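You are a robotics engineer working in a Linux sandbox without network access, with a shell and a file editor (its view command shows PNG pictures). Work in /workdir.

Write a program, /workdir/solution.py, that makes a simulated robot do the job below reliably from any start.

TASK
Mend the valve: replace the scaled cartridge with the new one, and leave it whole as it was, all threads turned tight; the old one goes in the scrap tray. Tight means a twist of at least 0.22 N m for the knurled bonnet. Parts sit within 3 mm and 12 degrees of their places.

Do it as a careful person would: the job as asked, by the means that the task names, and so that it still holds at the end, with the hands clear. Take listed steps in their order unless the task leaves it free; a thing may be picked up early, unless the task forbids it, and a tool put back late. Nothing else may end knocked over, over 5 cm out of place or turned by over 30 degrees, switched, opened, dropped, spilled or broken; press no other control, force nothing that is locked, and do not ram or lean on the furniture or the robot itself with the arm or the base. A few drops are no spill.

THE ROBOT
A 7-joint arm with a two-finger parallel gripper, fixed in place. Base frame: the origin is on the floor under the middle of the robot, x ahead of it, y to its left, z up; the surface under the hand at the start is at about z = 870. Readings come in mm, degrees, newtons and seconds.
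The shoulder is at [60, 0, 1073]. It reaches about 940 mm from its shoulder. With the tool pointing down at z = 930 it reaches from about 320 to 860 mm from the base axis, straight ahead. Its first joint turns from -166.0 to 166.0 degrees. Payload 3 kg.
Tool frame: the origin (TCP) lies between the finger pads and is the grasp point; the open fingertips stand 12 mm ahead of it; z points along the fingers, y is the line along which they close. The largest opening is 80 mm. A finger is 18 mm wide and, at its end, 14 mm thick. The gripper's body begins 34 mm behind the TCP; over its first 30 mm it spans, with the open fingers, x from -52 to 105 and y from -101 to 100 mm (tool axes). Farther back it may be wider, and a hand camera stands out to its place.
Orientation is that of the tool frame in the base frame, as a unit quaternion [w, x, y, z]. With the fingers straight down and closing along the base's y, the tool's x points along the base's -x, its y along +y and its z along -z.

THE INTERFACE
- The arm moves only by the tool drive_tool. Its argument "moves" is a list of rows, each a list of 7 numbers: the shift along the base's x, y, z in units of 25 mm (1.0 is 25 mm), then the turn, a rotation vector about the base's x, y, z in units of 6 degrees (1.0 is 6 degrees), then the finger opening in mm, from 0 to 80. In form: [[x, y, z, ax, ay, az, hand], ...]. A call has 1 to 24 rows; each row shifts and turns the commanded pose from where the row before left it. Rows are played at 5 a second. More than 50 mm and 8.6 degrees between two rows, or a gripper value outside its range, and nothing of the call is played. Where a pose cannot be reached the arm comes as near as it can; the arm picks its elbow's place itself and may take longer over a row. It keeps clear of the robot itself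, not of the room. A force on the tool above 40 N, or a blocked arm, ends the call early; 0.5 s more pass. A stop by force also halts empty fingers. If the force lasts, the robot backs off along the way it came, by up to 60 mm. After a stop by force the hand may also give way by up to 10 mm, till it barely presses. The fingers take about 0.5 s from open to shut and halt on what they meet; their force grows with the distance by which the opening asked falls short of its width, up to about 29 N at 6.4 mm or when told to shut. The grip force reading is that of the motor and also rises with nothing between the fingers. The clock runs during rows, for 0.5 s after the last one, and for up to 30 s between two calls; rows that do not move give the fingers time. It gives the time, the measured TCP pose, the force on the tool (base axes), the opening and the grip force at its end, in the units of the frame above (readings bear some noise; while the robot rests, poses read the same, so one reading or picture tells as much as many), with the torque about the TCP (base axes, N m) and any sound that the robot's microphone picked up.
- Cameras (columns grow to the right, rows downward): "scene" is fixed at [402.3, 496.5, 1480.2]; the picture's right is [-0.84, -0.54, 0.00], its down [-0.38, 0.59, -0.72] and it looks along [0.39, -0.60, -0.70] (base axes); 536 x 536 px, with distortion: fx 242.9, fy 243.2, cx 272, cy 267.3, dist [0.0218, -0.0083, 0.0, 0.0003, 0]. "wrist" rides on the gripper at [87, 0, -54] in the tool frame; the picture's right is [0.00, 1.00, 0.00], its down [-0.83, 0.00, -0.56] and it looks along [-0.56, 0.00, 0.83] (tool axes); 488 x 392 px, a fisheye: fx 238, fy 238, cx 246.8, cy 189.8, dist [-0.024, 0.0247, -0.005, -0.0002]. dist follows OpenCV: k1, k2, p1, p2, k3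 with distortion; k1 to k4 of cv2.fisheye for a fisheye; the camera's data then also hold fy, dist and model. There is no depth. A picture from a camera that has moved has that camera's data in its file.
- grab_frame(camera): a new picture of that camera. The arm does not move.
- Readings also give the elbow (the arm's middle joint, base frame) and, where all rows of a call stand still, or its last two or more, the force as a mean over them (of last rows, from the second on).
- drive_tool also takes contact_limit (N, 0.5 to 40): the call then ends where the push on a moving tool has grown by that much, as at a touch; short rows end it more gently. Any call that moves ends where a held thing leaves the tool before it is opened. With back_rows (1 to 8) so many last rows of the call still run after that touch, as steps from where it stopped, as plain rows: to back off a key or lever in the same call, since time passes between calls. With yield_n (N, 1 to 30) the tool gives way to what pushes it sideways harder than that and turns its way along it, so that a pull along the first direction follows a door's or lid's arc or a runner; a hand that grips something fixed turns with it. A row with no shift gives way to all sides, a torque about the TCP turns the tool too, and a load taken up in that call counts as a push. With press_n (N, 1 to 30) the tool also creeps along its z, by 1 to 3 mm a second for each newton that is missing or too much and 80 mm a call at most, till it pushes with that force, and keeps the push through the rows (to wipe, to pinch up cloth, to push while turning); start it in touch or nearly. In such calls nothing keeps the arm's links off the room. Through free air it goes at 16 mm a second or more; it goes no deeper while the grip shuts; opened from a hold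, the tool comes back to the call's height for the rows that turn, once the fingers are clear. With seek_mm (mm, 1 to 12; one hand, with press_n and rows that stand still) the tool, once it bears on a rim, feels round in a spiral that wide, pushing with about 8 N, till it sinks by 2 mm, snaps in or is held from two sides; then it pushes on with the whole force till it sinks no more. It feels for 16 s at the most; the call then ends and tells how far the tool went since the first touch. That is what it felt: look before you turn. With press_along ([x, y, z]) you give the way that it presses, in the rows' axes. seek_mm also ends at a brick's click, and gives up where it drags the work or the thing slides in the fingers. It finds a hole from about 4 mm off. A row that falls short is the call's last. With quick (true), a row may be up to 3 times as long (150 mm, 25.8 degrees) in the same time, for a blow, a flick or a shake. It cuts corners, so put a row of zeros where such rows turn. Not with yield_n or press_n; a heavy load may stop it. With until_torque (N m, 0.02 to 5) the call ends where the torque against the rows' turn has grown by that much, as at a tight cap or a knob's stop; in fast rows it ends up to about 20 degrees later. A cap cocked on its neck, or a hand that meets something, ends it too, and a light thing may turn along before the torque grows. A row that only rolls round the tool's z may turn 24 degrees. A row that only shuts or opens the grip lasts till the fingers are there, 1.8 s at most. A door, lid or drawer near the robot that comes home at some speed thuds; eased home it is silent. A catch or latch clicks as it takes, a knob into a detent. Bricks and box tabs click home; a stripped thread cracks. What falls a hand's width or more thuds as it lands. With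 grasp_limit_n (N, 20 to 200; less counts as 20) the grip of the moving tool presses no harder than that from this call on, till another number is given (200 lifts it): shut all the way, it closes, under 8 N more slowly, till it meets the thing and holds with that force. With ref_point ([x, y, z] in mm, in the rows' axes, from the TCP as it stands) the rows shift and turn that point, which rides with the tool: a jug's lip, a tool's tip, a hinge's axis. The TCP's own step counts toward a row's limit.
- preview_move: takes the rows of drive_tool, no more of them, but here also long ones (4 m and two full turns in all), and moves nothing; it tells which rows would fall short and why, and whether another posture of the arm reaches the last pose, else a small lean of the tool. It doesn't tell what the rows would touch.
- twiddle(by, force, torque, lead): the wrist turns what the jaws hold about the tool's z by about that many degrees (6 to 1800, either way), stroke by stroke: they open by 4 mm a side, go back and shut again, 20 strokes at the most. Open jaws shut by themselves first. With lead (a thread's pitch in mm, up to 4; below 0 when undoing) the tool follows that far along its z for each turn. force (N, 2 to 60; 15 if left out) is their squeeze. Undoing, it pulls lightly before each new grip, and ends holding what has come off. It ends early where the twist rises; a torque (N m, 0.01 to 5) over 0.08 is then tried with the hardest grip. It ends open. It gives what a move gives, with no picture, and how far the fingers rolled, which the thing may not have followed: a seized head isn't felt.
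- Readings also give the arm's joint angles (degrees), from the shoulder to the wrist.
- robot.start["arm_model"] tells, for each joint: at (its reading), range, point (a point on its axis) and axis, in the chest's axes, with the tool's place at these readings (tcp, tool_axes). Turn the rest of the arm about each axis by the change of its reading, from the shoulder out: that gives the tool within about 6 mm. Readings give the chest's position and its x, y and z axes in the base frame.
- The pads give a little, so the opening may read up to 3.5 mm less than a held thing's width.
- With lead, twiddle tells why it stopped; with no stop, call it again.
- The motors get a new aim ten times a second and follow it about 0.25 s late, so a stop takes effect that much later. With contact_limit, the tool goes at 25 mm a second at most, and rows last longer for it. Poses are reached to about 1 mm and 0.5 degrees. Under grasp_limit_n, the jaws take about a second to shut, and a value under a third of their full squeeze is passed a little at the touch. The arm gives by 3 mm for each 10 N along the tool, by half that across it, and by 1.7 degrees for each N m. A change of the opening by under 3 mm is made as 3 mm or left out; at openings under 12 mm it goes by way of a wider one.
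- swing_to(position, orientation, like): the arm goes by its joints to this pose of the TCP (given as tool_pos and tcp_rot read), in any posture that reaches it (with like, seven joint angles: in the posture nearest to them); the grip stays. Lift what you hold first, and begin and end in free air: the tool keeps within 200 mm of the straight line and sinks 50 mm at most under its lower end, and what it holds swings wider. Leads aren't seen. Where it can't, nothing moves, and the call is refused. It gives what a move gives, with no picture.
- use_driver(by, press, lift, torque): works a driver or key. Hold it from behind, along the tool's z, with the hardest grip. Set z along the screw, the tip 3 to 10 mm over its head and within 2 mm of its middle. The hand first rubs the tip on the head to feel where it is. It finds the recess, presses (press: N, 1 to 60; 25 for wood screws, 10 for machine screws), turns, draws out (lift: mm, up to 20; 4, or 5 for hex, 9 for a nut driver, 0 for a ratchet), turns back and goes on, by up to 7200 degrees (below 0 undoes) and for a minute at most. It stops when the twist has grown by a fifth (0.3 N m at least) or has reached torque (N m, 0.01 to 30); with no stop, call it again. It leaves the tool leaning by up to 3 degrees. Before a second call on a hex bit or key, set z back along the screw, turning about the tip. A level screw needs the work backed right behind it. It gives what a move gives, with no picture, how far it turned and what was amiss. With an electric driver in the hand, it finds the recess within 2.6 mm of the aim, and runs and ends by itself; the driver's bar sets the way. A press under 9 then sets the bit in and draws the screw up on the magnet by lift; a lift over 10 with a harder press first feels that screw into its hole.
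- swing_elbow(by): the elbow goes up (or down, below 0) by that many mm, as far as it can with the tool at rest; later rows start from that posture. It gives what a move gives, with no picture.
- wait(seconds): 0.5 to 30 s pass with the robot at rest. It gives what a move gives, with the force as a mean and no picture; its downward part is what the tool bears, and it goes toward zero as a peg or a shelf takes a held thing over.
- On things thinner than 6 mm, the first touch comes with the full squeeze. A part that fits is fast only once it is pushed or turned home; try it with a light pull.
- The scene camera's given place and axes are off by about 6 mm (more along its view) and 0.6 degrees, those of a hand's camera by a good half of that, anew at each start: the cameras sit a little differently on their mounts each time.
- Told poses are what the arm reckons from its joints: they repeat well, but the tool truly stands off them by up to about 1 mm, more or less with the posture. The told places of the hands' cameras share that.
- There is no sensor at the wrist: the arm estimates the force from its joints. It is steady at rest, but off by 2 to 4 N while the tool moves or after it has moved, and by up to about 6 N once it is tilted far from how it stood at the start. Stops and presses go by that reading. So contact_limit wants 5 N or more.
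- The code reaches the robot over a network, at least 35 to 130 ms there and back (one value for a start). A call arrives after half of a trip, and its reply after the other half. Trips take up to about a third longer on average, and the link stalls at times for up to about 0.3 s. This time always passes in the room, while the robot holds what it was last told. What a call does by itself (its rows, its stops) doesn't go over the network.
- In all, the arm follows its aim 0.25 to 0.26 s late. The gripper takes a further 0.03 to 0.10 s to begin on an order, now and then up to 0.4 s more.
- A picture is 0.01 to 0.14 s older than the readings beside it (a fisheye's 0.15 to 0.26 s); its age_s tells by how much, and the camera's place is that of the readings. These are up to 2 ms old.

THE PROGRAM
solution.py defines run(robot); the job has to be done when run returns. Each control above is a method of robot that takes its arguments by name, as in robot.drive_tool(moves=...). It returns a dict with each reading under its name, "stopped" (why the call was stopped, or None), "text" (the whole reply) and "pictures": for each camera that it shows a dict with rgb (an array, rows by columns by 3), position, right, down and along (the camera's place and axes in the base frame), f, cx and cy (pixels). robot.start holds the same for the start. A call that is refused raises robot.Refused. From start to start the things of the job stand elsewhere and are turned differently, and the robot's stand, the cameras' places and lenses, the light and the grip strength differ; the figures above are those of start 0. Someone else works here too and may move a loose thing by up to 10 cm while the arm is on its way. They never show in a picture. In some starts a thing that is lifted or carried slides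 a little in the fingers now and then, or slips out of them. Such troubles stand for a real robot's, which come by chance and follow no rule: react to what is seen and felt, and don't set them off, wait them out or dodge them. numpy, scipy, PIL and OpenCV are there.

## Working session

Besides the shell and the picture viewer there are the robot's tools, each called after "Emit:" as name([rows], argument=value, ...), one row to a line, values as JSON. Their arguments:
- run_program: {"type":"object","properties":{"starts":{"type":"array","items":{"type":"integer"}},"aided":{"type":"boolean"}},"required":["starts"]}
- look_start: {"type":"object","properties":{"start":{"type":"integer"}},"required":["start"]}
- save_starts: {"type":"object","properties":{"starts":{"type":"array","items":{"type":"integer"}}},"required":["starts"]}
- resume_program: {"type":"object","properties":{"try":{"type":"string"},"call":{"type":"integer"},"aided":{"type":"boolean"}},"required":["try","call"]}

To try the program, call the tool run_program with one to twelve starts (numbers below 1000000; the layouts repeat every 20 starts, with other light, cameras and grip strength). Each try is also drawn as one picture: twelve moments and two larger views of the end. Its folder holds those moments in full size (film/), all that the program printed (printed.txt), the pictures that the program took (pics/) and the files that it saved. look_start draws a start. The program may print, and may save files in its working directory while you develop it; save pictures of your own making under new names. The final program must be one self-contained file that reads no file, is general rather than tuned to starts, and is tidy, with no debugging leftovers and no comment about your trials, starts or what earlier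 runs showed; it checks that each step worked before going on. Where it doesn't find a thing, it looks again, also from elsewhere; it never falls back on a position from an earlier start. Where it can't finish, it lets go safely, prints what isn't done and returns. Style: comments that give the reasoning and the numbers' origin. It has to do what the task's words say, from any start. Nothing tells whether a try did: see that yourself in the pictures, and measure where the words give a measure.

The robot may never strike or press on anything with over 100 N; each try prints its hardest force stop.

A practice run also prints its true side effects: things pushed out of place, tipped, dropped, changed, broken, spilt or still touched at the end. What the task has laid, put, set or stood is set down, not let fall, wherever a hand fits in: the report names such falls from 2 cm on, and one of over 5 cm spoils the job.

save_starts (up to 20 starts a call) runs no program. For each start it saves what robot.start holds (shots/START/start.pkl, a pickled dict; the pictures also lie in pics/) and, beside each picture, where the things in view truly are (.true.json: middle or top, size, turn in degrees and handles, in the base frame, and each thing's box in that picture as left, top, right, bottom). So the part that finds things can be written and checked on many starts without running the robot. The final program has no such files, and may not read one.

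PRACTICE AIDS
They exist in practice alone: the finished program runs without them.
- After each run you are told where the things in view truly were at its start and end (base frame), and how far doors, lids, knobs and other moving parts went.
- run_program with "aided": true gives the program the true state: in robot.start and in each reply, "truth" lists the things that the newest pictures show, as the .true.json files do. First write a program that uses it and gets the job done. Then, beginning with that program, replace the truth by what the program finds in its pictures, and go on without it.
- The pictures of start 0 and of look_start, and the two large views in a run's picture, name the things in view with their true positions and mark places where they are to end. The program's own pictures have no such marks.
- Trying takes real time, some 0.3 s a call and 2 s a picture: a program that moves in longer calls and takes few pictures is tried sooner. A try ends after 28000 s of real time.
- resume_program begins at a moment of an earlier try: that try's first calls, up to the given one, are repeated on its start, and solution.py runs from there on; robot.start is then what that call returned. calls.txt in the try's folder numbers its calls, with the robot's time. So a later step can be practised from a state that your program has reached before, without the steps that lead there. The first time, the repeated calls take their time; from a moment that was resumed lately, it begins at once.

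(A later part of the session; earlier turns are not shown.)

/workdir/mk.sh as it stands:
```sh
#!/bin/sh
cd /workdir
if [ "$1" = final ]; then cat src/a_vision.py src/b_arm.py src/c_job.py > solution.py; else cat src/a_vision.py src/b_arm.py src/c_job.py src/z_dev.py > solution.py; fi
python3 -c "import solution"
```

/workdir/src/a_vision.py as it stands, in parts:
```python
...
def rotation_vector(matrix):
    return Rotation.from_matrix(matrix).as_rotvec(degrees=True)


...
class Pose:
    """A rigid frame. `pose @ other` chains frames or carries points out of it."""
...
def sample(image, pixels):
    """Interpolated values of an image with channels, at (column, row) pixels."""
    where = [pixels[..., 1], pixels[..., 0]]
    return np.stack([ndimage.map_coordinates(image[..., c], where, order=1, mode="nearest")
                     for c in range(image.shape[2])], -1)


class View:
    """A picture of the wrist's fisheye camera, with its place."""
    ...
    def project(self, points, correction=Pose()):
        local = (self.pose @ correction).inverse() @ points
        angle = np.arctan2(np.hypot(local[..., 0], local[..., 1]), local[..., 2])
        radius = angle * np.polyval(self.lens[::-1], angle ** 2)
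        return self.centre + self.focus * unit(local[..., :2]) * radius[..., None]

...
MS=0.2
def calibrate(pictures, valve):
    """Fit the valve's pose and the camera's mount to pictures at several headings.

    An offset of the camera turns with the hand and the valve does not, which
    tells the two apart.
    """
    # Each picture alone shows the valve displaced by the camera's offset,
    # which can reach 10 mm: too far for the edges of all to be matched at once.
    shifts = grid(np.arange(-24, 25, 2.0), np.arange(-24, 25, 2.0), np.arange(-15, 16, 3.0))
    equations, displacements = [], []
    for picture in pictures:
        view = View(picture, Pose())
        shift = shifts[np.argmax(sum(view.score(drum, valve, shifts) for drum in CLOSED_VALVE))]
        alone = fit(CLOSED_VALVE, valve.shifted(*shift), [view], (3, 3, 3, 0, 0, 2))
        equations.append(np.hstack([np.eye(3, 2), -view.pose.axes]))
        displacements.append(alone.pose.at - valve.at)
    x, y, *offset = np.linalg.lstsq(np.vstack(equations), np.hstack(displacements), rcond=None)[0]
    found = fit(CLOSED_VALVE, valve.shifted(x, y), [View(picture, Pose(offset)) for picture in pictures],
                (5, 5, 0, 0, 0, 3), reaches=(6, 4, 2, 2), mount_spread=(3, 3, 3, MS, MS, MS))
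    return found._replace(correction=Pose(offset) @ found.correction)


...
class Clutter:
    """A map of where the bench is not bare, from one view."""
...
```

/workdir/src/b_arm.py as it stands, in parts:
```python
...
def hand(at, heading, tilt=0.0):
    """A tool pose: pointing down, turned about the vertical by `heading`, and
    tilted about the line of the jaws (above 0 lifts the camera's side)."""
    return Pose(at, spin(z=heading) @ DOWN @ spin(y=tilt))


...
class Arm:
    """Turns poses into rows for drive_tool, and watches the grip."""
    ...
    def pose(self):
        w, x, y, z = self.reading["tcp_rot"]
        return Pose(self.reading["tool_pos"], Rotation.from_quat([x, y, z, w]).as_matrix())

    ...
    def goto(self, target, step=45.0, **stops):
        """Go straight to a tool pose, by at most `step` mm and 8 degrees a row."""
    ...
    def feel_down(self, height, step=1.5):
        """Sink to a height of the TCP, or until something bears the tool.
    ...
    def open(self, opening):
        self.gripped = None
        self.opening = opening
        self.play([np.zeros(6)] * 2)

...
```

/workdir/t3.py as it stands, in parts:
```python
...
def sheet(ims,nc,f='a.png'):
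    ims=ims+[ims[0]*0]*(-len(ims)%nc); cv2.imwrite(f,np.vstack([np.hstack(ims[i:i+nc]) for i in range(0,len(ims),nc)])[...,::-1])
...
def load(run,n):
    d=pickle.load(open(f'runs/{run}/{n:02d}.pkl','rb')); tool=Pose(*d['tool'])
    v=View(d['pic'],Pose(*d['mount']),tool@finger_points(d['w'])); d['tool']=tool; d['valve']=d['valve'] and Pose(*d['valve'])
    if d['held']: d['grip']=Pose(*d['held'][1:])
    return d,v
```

View /workdir/a.png

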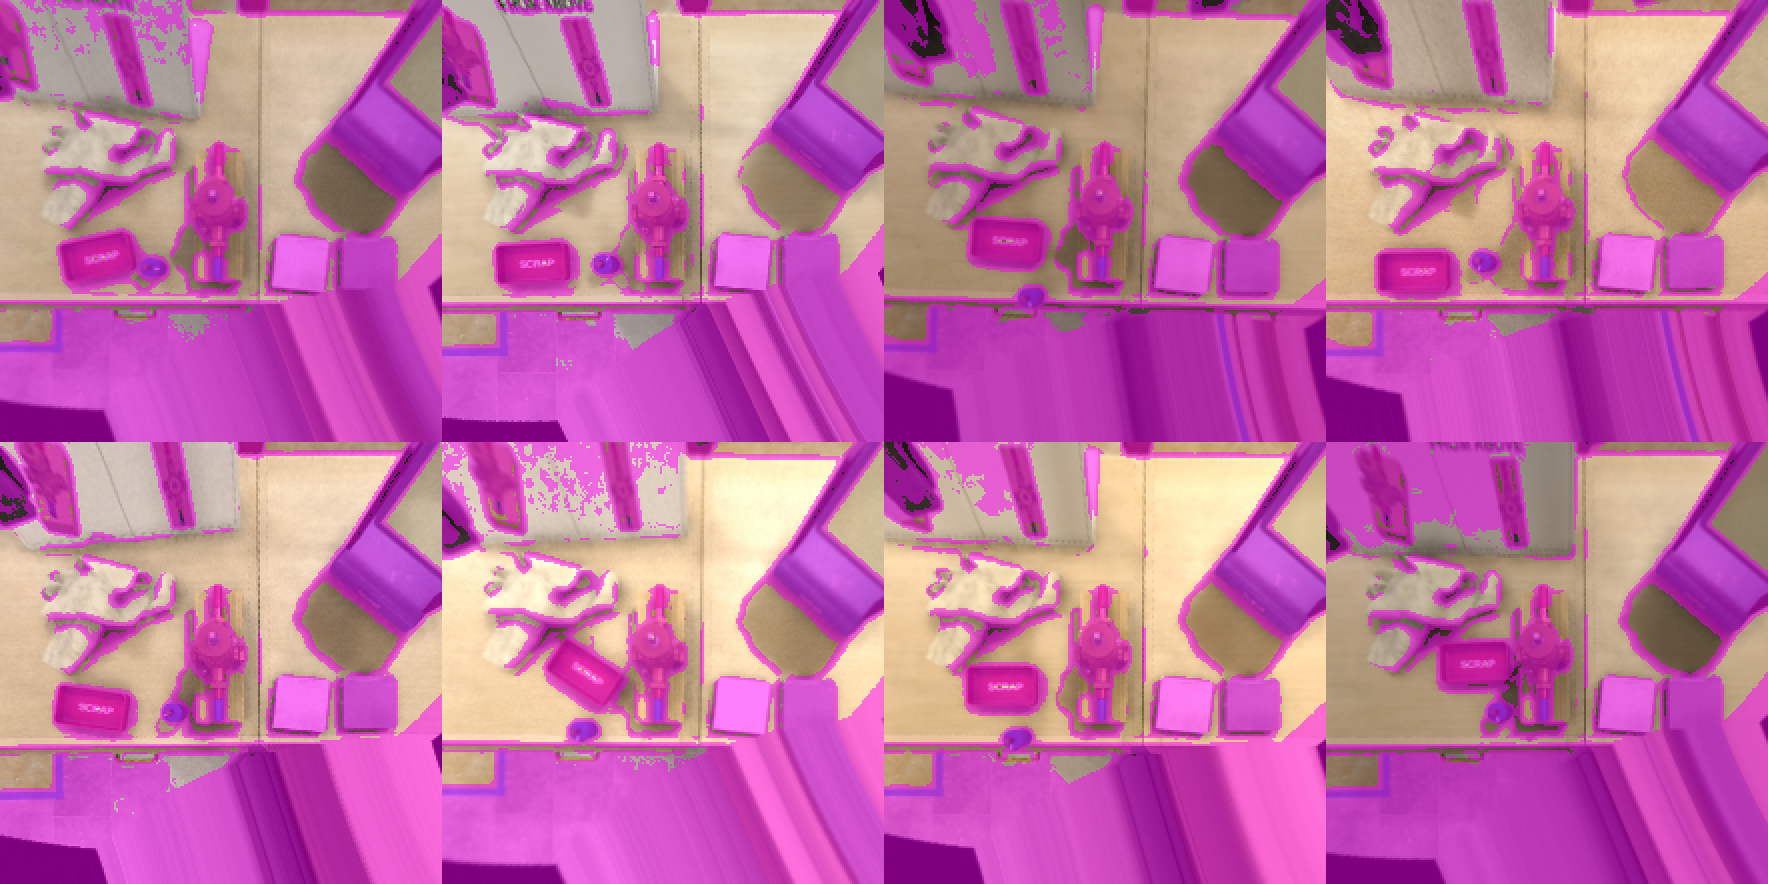

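```bash
cd /workdir && sed -i 's/^MS=0.2$//; s/MS, MS, MS/0.35, 0.35, 0.35/' src/a_vision.py && python3 - <<'E'
s=open('/workdir/src/a_vision.py').read().replace('\n\n\n\ndef calibrate','\n\n\ndef calibrate'); open('/workdir/src/a_vision.py','w').write(s)
E
./mk.sh; cat > t9.py <<'E'
from t3 import *
ims=[]
for r in sorted(glob.glob(sys.argv[1]))[:8]:
    d6,_=load(r[5:],6); d=pickle.load(open(r+'/02.pkl','rb')); v=View(d['pic'],Pose(*d6['mount'])); c=Clutter(v,d6['valve'].at)
    col=np.log(cv2.medianBlur(sample(cv2.GaussianBlur(v.rgb,(0,0),1),v.project(c.places)),5)+3); near=np.linalg.norm(c.places-d6['valve'].at,axis=-1)<200
    a=col[...,0]-col[...,1]; b=col[...,1]-col[...,2]; print(np.median(a[near]),np.median(b[near]))
    a-=np.median(a[near]); b-=np.median(b[near])
    im=np.vstack([np.clip(128+a*1000,0,255)[::-1,::-1][:150],np.clip(128+b*1000,0,255)[::-1,::-1][:150]]); ims.append(cv2.resize(cv2.applyColorMap(im.astype(np.uint8),cv2.COLORMAP_JET)[...,::-1],None,fx=1.8,fy=1.8,interpolation=cv2.INTER_NEAREST))
sheet(ims,4)
E
python3 t9.py 'runs/015*'
```

```text
0.13306093 0.16939878
0.120325565 0.17119169
0.1685338 0.22521067
0.17764688 0.24173403
0.14782834 0.17866135
0.15288258 0.21143627
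0.17046738 0.26838875
0.15618038 0.21226501
```

View /workdir/a.png

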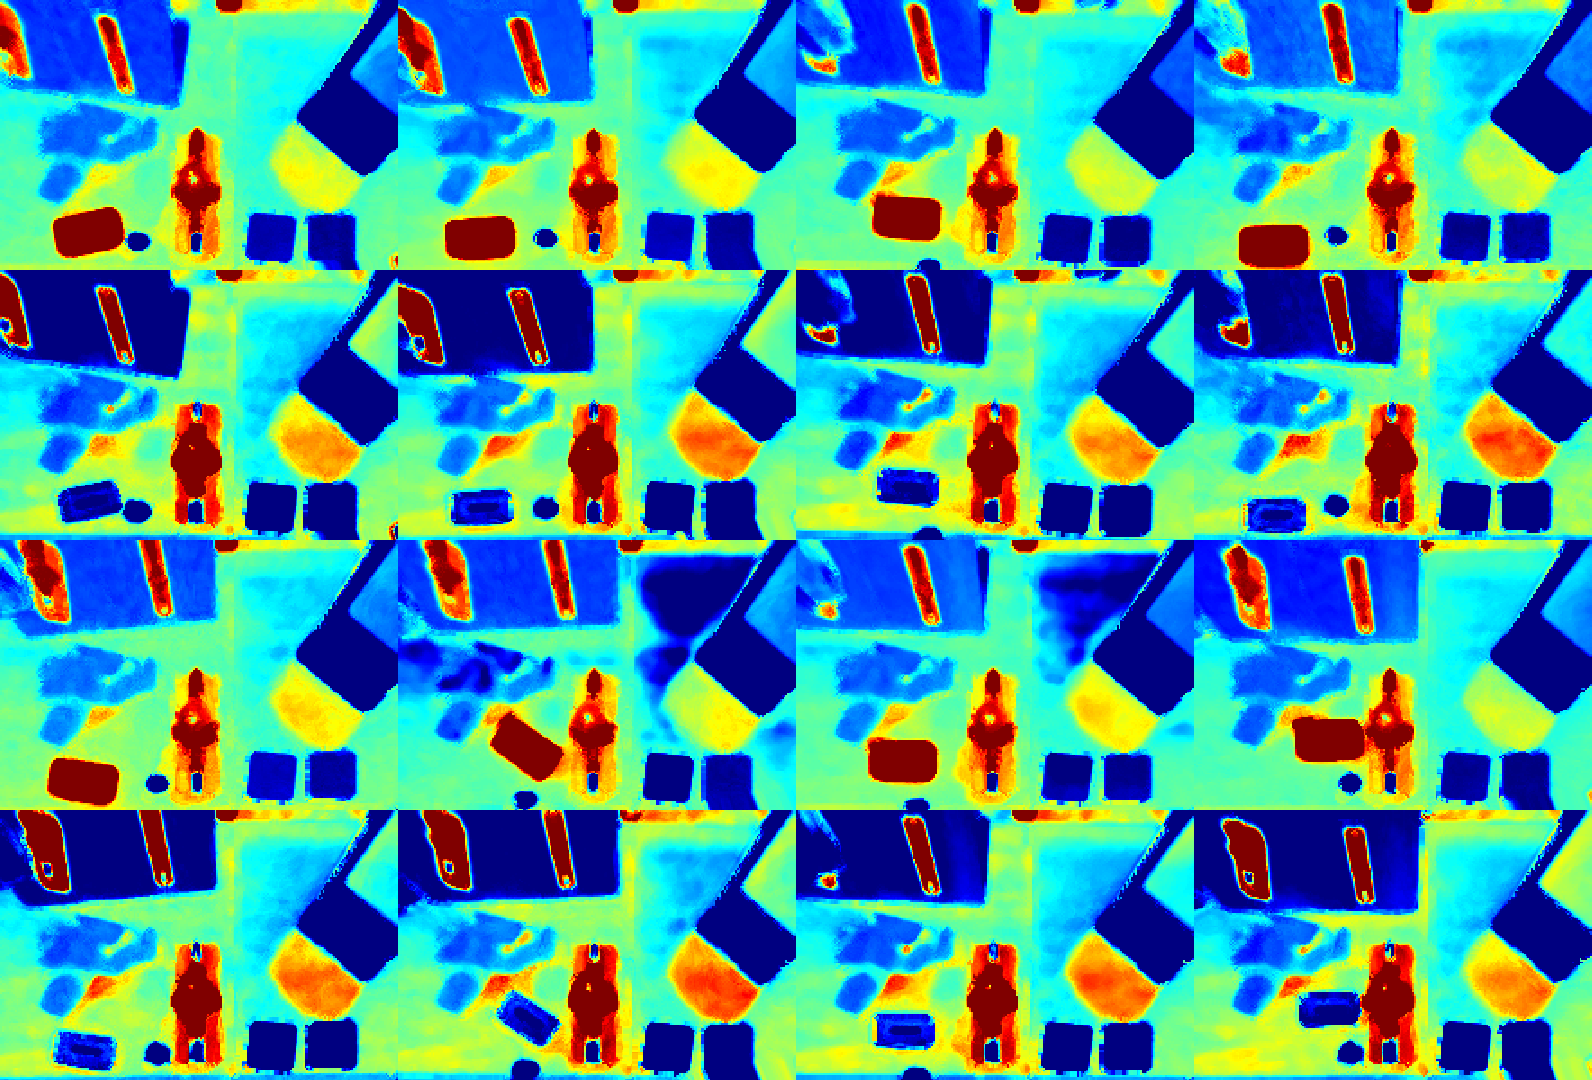

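```bash
cd /workdir && cat src/a_vision.py src/b_arm.py > solution.py && cat >> solution.py <<'E'

def run(robot):
    arm = Arm(robot); arm.open(50)
    f = open('log.txt', 'w')
    print(robot.start['arm_model'], file=f)
    at = np.array([660., 30, 1060])
    arm.goto(hand(at + (0, 0, 100), 45))
    for heading, tilt in ((90, -26), (90, -35), (150, 50), (150, 64), (150, 72), (180, 64), (120, 64)):
        arm.goto(hand(at, heading)); arm.goto(hand(at, heading, tilt)); t = hand((660, 30, 935), heading, tilt)
        arm.goto(t, step=20); e = arm.pose.at - t.at; r = rotation_vector(arm.pose.axes @ t.axes.T)
        arm.feel_down(875)
        print(heading, tilt, 'err', np.round(e, 1), np.round(r, 1), 'z', arm.pose.at[2] - 870, arm.reading['joint angles'], arm.reading['elbow'], arm.reading['ft_force'], arm.reading['moment'], arm.reading['stopped'], file=f)
        arm.goto(hand(at, heading, tilt)); arm.goto(hand(at, heading))
E
```

```text
(no output)
```

Emit:
run_program(starts=[1], aided=true)

```text
start 1: the program crashed; ended at 72 s after 36 calls; force stops 2, the hardest at 52 N; side effects: wj bonnet is still touched; picture: runs/016_start1/film.png
truly, at the start (base frame, mm): new cartridge middle [628.0, 366.0, 900.0], turned -61.0 degrees; knurled bonnet middle [605.0, 175.0, 973.0], turned -90.0 degrees; scaled cartridge middle [604.0, 175.0, 972.0], turned -90.0 degrees; tray top [504.0, 424.0, 874.0], turned -82.0 degrees; stone sample middle [520.0, 20.0, 878.0], turned -96.0 degrees; stone sample middle [521.0, -112.0, 878.0], turned -90.0 degrees; shower valve middle [605.0, 175.0, 920.0], turned -90.0 degrees; flood light head middle [758.0, -144.0, 1023.0], turned to 0.0 degrees (shut 0.0, open 60.0)
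truly, at the end (base frame, mm): new cartridge middle [628.0, 366.0, 900.0], turned -61.0 degrees; knurled bonnet middle [605.0, 175.0, 973.0], turned -88.0 degrees; scaled cartridge middle [604.0, 175.0, 972.0], turned -90.0 degrees; tray top [504.0, 424.0, 874.0], turned -82.0 degrees; shower valve middle [605.0, 175.0, 920.0], turned -90.0 degrees; flood light head middle [758.0, -144.0, 1023.0], turned to 0.0 degrees (shut 0.0, open 60.0); stone sample middle [521.0, -112.0, 878.0], turned -90.0 degrees; flood light middle [808.0, -186.0, 955.0], turned -130.0 degrees; drawer cabinet drawer middle [631.0, -202.0, 740.0], slid to 0.0 (shut 0.0, open 400.0); canvas drop cloth middle [717.0, 395.0, 891.0], its own corners [[694.0, 403.0, 872.0], [772.0, 271.0, 871.0], [711.0, 345.0, 928.0], [612.0, 531.0, 872.0]], 17% lying open; scrap tray middle [504.0, 424.0, 881.0], turned -82.0 degrees; island cabinet drawer middle [631.0, 400.0, 740.0], slid to 0.0 (shut 0.0, open 400.0); hammer middle [720.0, -400.0, 886.0], turned -175.0 degrees
truly, parts that move: flood light head turns from 0 (shut) to 60 (open) degrees: 0 at the start, 0 to 0 on the way, 0 at the end; drawer cabinet drawer slides from 0 (shut) to 400 (open) mm: 0 at the start, 0 to 0 on the way, 0 at the end; island cabinet drawer slides from 0 (shut) to 400 (open) mm: 0 at the start, 0 to 0 on the way, 0 at the end
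Traceback (most recent call last):
  File "solution.py", line 584, in run
    arm.goto(t, step=20); e = arm.pose.at - t.at; r = rotation_vector(arm.pose.axes @ t.axes.T)
    ~~~~~~~~^^^^^^^^^^^^
  File "solution.py", line 524, in goto
    return self.play(steps + [np.zeros(6)], **stops)
           ~~~~~~~~~^^^^^^^^^^^^^^^^^^^^^^^^^^^^^^^^
  File "solution.py", line 511, in play
    raise Mishap(self.reading["stopped"])
<run_path>.Mishap: stopped in row 8: the force on the tool passed its limit at 52 N (the readings are from after the stop); the commanded pose is now the measured one
```

```bash
cd /workdir && cat runs/016_start1/log.txt | cut -c1-1200
```

```text
{'at': [-0.01, -41.17, -1.02, 131.67, -0.67, 89.41, -0.84], 'range': [[-164.0, 164.0], [-99.0, 99.0], [-164.0, 164.0], [6.0, 174.0], [-164.0, 164.0], [-33.0, 179.0], [-209.0, 119.0]], 'point': [[60.0, 0.0, 0.0], [60.0, 0.0, 0.0], [-148.0, 0.0, 237.9], [-85.9, -1.4, 292.2], [298.7, -7.6, 371.3], [298.7, -7.6, 371.3], [386.9, -8.8, 264.4]], 'axis': [[0.0, 0.0, 1.0], [0.0002, 1.0, 0.0], [-0.6583, 0.0002, 0.7528], [0.0136, 0.9998, 0.0117], [0.9999, -0.0135, -0.0089], [0.0135, 0.9999, 0.0], [0.0015, 0.0, -1.0]], 'slides': [False, False, False, False, False, False, False], 'tcp': [387.0, -8.8, 164.4], 'tool_axes': [[-1.0, -0.0012, -0.0015], [-0.0012, 1.0, 0.0], [0.0015, 0.0, -1.0]]}
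90 -26 err [ 0.2 -0.4  0.3] [ 0.2  0.2 -0. ] z 15.5 [-4.3, 25.1, 1.8, 113.8, 35.1, 48.1, -118.1] [267.8, -12.9, 1324.0] [-2.0, -1.6, 3.0] [-0.11, -0.2, 0.18] stopped in row 4: the force on the tool changed by as much as was asked; the commanded pose now lies on the row's line, as far along as the tool got
90 -35 err [-0.4 -0.9  0.3] [ 0.1 -0.   0. ] z 15.700000000000045 [-8.3, 26.7, 3.5, 112.2, 43.1, 53.6, -125.2] [274.2, -26.1, 1318.0] [-3.5, -1.8, 2.1] [-0.22, -0.3, -0.14] stopped in row 4: the force on the tool changed by as much as was asked; the commanded pose now lies on the row's line, as far along as the tool got
150 50 err [0.1 1.2 1.6] [1.6 0.4 0.4] z 58.60000000000002 [-0.6, 14.9, 3.3, 127.0, -103.3, 22.7, -51.1] [221.0, 2.9, 1356.9] [-0.2, -2.7, 1.2] [0.24, 0.02, 0.1] stopped in row 3: the force on the tool changed by as much as was asked; the commanded pose now lies on the row's line, as far along as the tool got
150 64 err [ 1.   3.8 16.4] [7.5 1.2 0.3] z 79.60000000000002 [0.7, 12.4, 5.4, 129.3, -119.1, 32.3, -32.2] [207.8, 10.2, 1364.1] [-0.2, -2.1, 1.8] [0.34, 0.14, -0.09] stopped in row 4: the force on the tool changed by as much as was asked; the commanded pose now lies on the row's line, as far along as the tool got
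```

```bash
cd /workdir && cat src/a_vision.py src/b_arm.py > solution.py && cat >> solution.py <<'E'

def run(robot):
    arm = Arm(robot); arm.open(50)
    f = open('log.txt', 'w')
    arm.goto(hand((600, 0, 1160), 45))
    for xy, heading, tilt in (((660, 20), 90, -40), ((660, 20), 90, -46), ((700, 0), 175, 55), ((700, 0), 175, 65), ((680, 20), 0, 55), ((680, 20), 0, 65), ((660, 20), -40, 55)):
        at = np.array([*xy, 1080.])
        arm.goto(hand(at, heading)); arm.goto(hand(at, heading, tilt)); t = hand((*xy, 1000), heading, tilt)
        arm.goto(t, step=20, contact_limit=15); e = arm.pose.at - t.at; r = rotation_vector(arm.pose.axes @ t.axes.T)
        arm.feel_down(875, step=4)
        print(heading, tilt, 'err', np.round(e, 1), np.round(r, 1), 'z', round(arm.pose.at[2] - 870, 1), arm.reading['joint angles'], arm.reading['ft_force'], arm.reading['moment'], arm.reading['t'], file=f)
        arm.goto(hand(at, heading, tilt)); arm.goto(hand(at, heading))
E
```

```text
(no output)
```

Emit:
run_program(starts=[1], aided=true)

```text
start 1: the program ran to its end; ended at 139 s after 62 calls; force stops 0; side effects: flood head was changed; picture: runs/017_start1/film.png
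truly, at the start (base frame, mm): new cartridge middle [628.0, 366.0, 900.0], turned -61.0 degrees; knurled bonnet middle [605.0, 175.0, 973.0], turned -90.0 degrees; scaled cartridge middle [604.0, 175.0, 972.0], turned -90.0 degrees; tray top [504.0, 424.0, 874.0], turned -82.0 degrees; stone sample middle [520.0, 20.0, 878.0], turned -96.0 degrees; stone sample middle [521.0, -112.0, 878.0], turned -90.0 degrees; shower valve middle [605.0, 175.0, 920.0], turned -90.0 degrees; flood light head middle [758.0, -144.0, 1023.0], turned to 0.0 degrees (shut 0.0, open 60.0)
truly, at the end (base frame, mm): new cartridge middle [628.0, 366.0, 900.0], turned -61.0 degrees; knurled bonnet middle [605.0, 175.0, 973.0], turned -90.0 degrees; scaled cartridge middle [604.0, 175.0, 972.0], turned -90.0 degrees; tray top [504.0, 424.0, 874.0], turned -82.0 degrees; flood light head middle [764.0, -145.0, 1022.0], turned to 49.3 degrees (shut 0.0, open 60.0); shower valve middle [605.0, 175.0, 920.0], turned -90.0 degrees; stone sample middle [520.0, 20.0, 878.0], turned -96.0 degrees; stone sample middle [521.0, -112.0, 878.0], turned -90.0 degrees; flood light middle [811.0, -187.0, 955.0], turned -131.0 degrees; drawer cabinet drawer middle [631.0, -202.0, 740.0], slid to 0.0 (shut 0.0, open 400.0); canvas drop cloth middle [717.0, 395.0, 891.0], its own corners [[694.0, 403.0, 872.0], [772.0, 271.0, 871.0], [711.0, 345.0, 928.0], [612.0, 531.0, 872.0]], 17% lying open
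truly, parts that move: flood light head turns from 0 (shut) to 60 (open) degrees: 0 at the start, 0 to 49.9 on the way, 49.3 at the end; drawer cabinet drawer slides from 0 (shut) to 400 (open) mm: 0 at the start, 0 to 0 on the way, 0 at the end; island cabinet drawer slides from 0 (shut) to 400 (open) mm: 0 at the start, 0 to 0 on the way, 0 at the end
```

```bash
cd /workdir && cat runs/017_start1/log.txt | cut -c1-300
```

```text
90 -40 err [-0.1  0.3 -0.3] [-0.2  0.2  0.1] z 23.1 [-4.8, 26.9, -2.7, 110.9, 48.7, 59.1, -129.3] [-2.4, -1.4, 1.3] [-0.24, -0.26, -0.13] 19.0
90 -46 err [ 0.3 -0.3  0. ] [ 0.1 -0.1 -0.1] z 34.8 [-6.8, 27.5, -2.8, 109.4, 53.0, 65.3, -132.3] [-3.2, -0.6, 4.0] [-0.36, -0.24, -0.22] 37.0
175 55 err [ 0.3 -0.1 -0.3] [ 0.  -0.1 -0.3] z 61.2 [25.0, 29.3, -25.5, 133.2, -1.3, -32.7, -164.7] [-0.5, -2.3, 0.8] [-0.01, 0.17, 0.06] 55.8
175 65 err [ 0.9  0.2 67.5] [-0.3  0.6 -0.2] z 174.9 [38.9, 18.7, -40.0, 136.2, -0.4, -32.8, -167.1] [0.1, -2.4, 2.3] [-0.02, 0.19, 0.16] 67.7
0 55 err [-1.3 -0.7 77.6] [  0.1 -15.3  -0.1] z 15.5 [27.7, 63.9, -48.0, 60.9, 34.1, 110.3, -15.8] [-1.0, 1.1, 0.5] [-0.06, -0.05, 0.29] 92.0
0 65 err [-1.9  0.4 78.3] [ -0.1 -24.9   0.1] z 15.6 [14.4, 55.8, -21.7, 61.7, 15.0, 105.7, -6.2] [-2.5, 1.4, 2.6] [-0.08, -0.15, 0.47] 113.1
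-40 55 err [ 1.3  3.3 29.7] [ 0.  -0.8  0.3] z 87.3 [-4.4, 46.5, -4.5, 67.8, 30.0, 107.4, 27.0] [-2.6, 0.2, 1.5] [-0.48, -0.18, 0.06] 135.7
```

```bash
cd /workdir && python3 - <<'E'
import json,glob
seen={}
for f in sorted(glob.glob('shots/1/pics/*.true.json')+glob.glob('start0/pics/*.true.json')):
    d=json.load(open(f))
    for t in (d if isinstance(d,list) else d.get('things',d)):
        seen.setdefault((f[:7],t['name']),t)
for k,t in seen.items():
    if k[0]=='shots/1': print({a:b for a,b in t.items() if a not in('box',)})
E
```

```text
{'name': 'new cartridge', 'centre': [628.0, 366.0, 900.0], 'size': [35.0, 38.0, 61.0], 'yaw': -61.0, 'tilt': 0, 'foot_top_z': [870.0, 931.0]}
{'name': 'knurled bonnet', 'centre': [605.0, 175.0, 973.0], 'size': [51.0, 51.0, 28.0], 'yaw': -90.0, 'tilt': 0, 'foot_top_z': [959.0, 987.0]}
{'name': 'scaled cartridge', 'centre': [604.0, 175.0, 972.0], 'size': [35.0, 38.0, 61.0], 'yaw': -90.0, 'tilt': 0, 'foot_top_z': [942.0, 1003.0]}
{'name': 'tray', 'top': [504.0, 424.0, 874.0], 'size': [124.0, 69.0], 'yaw': -82.0}
{'name': 'stone sample', 'centre': [520.0, 20.0, 878.0], 'size': [100.0, 100.0, 16.0], 'yaw': -96.0, 'tilt': 0, 'foot_top_z': [870.0, 886.0]}
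{'name': 'shower valve', 'centre': [605.0, 175.0, 920.0], 'size': [92.0, 240.0, 100.0], 'yaw': -90.0, 'tilt': 0, 'foot_top_z': [870.0, 970.0]}
{'name': 'flood light head', 'centre': [758.0, -144.0, 1023.0], 'handles': [[758.0, -144.0, 1120.0]], 'moves': 'turns', 'axis': [0.64, 0.77, 0.0], 'pivot': [758.0, -144.0, 1020.0], 'now': 0.0, 'shut_open': [0.0, 60.0]}
```

View /workdir/runs/017_start1/film.png

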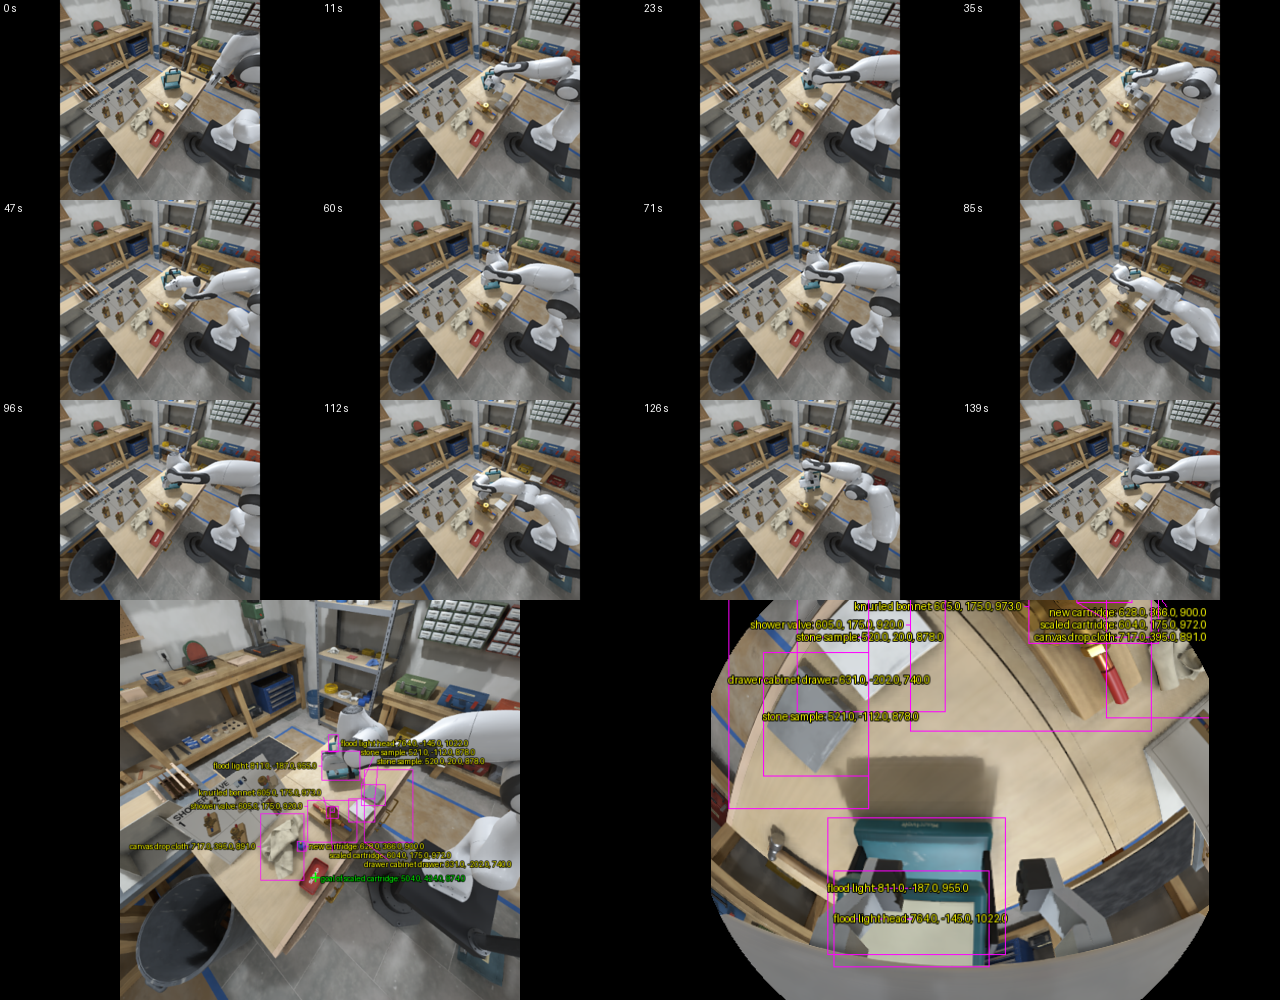

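```bash
cd /workdir && cat src/a_vision.py src/b_arm.py > solution.py && cat >> solution.py <<'E'

def run(robot):
    arm = Arm(robot); arm.open(50)
    f = open('log.txt', 'w')
    for xy, heading, tilt in (((700, 0), 90, 55), ((700, 0), 90, 65), ((700, 0), 70, 55), ((540, 290), 130, 55), ((540, 290), 150, 55)):
        at = np.array([600, 175, 1150.])
        arm.goto(hand(at, heading, tilt)); arm.goto(hand((*xy, 1100), heading, tilt)); t = hand((*xy, 960), heading, tilt)
        arm.goto(t, step=20, contact_limit=15); e = arm.pose.at - t.at; r = rotation_vector(arm.pose.axes @ t.axes.T)
        arm.feel_down(875, step=4)
        print(heading, tilt, 'err', np.round(e, 1), np.round(r, 1), 'z', round(arm.pose.at[2] - 870, 1), arm.reading['joint angles'], arm.reading['ft_force'], arm.reading['moment'], arm.reading['t'], file=f)
        arm.goto(hand((*xy, 1100), heading, tilt))
E
```

```text
(no output)
```

Emit:
run_program(starts=[1], aided=true)

```text
start 1: the program ran to its end; ended at 90 s after 35 calls; force stops 0; side effects: none; picture: runs/018_start1/film.png
truly, at the start (base frame, mm): new cartridge middle [628.0, 366.0, 900.0], turned -61.0 degrees; knurled bonnet middle [605.0, 175.0, 973.0], turned -90.0 degrees; scaled cartridge middle [604.0, 175.0, 972.0], turned -90.0 degrees; tray top [504.0, 424.0, 874.0], turned -82.0 degrees; stone sample middle [520.0, 20.0, 878.0], turned -96.0 degrees; stone sample middle [521.0, -112.0, 878.0], turned -90.0 degrees; shower valve middle [605.0, 175.0, 920.0], turned -90.0 degrees; flood light head middle [758.0, -144.0, 1023.0], turned to 0.0 degrees (shut 0.0, open 60.0)
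truly, at the end (base frame, mm): new cartridge middle [628.0, 366.0, 900.0], turned -61.0 degrees; knurled bonnet middle [608.0, 175.0, 973.0], turned -89.0 degrees; scaled cartridge middle [606.0, 175.0, 972.0], turned -90.0 degrees; tray top [504.0, 426.0, 874.0], turned -82.0 degrees; shower valve middle [608.0, 175.0, 920.0], turned -90.0 degrees; scrap tray middle [504.0, 426.0, 881.0], turned -82.0 degrees; canvas drop cloth middle [717.0, 395.0, 891.0], its own corners [[694.0, 403.0, 872.0], [772.0, 271.0, 871.0], [711.0, 345.0, 928.0], [612.0, 531.0, 872.0]], 17% lying open; stone sample middle [520.0, 20.0, 878.0], turned -96.0 degrees; island cabinet drawer middle [631.0, 400.0, 740.0], slid to 0.0 (shut 0.0, open 400.0); shower valve leaflet middle [924.0, 418.0, 1003.0], turned -88.0 degrees
truly, parts that move: flood light head turns from 0 (shut) to 60 (open) degrees: 0 at the start, 0 to 0 on the way, 0 at the end; drawer cabinet drawer slides from 0 (shut) to 400 (open) mm: 0 at the start, 0 to 0 on the way, 0 at the end; island cabinet drawer slides from 0 (shut) to 400 (open) mm: 0 at the start, 0 to 0 on the way, 0 at the end
```

```bash
cd /workdir && cat runs/018_start1/log.txt | cut -c1-300
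```

```text
90 55 err [ 0.3  0.1 -1. ] [0.1 0.3 0.1] z 65.7 [10.0, 34.3, 4.1, 96.1, -57.0, 76.7, -47.1] [0.8, -0.1, 2.4] [0.32, -0.12, 0.1] 16.8
90 65 err [1.  0.5 2.1] [ 0.3 -0.5  0.3] z 89.0 [14.2, 35.7, 2.1, 93.7, -62.1, 85.0, -45.8] [2.0, 1.0, 0.4] [0.09, 0.11, 0.08] 31.1
70 55 err [-0.2  1.2 -0.3] [ 0.1 -0.   0.2] z 30.0 [12.5, 47.2, 0.6, 77.1, -43.0, 86.8, -38.7] [2.5, -0.4, 0.0] [0.2, 0.14, 0.04] 53.8
130 55 err [-0.2 -0.8 -0.1] [ 0.3 -0.2  0.2] z 30.0 [30.8, 24.0, 15.3, 119.6, -68.6, 69.4, -39.0] [1.8, -2.4, 1.8] [0.47, 0.31, -0.01] 71.2
150 55 err [-0.4  0.2  0.4] [0.3 0.1 0.2] z 17.1 [27.9, 20.0, 14.8, 128.5, -86.5, 55.5, -39.5] [0.6, -1.7, 1.5] [0.07, 0.14, 0.02] 88.3
```

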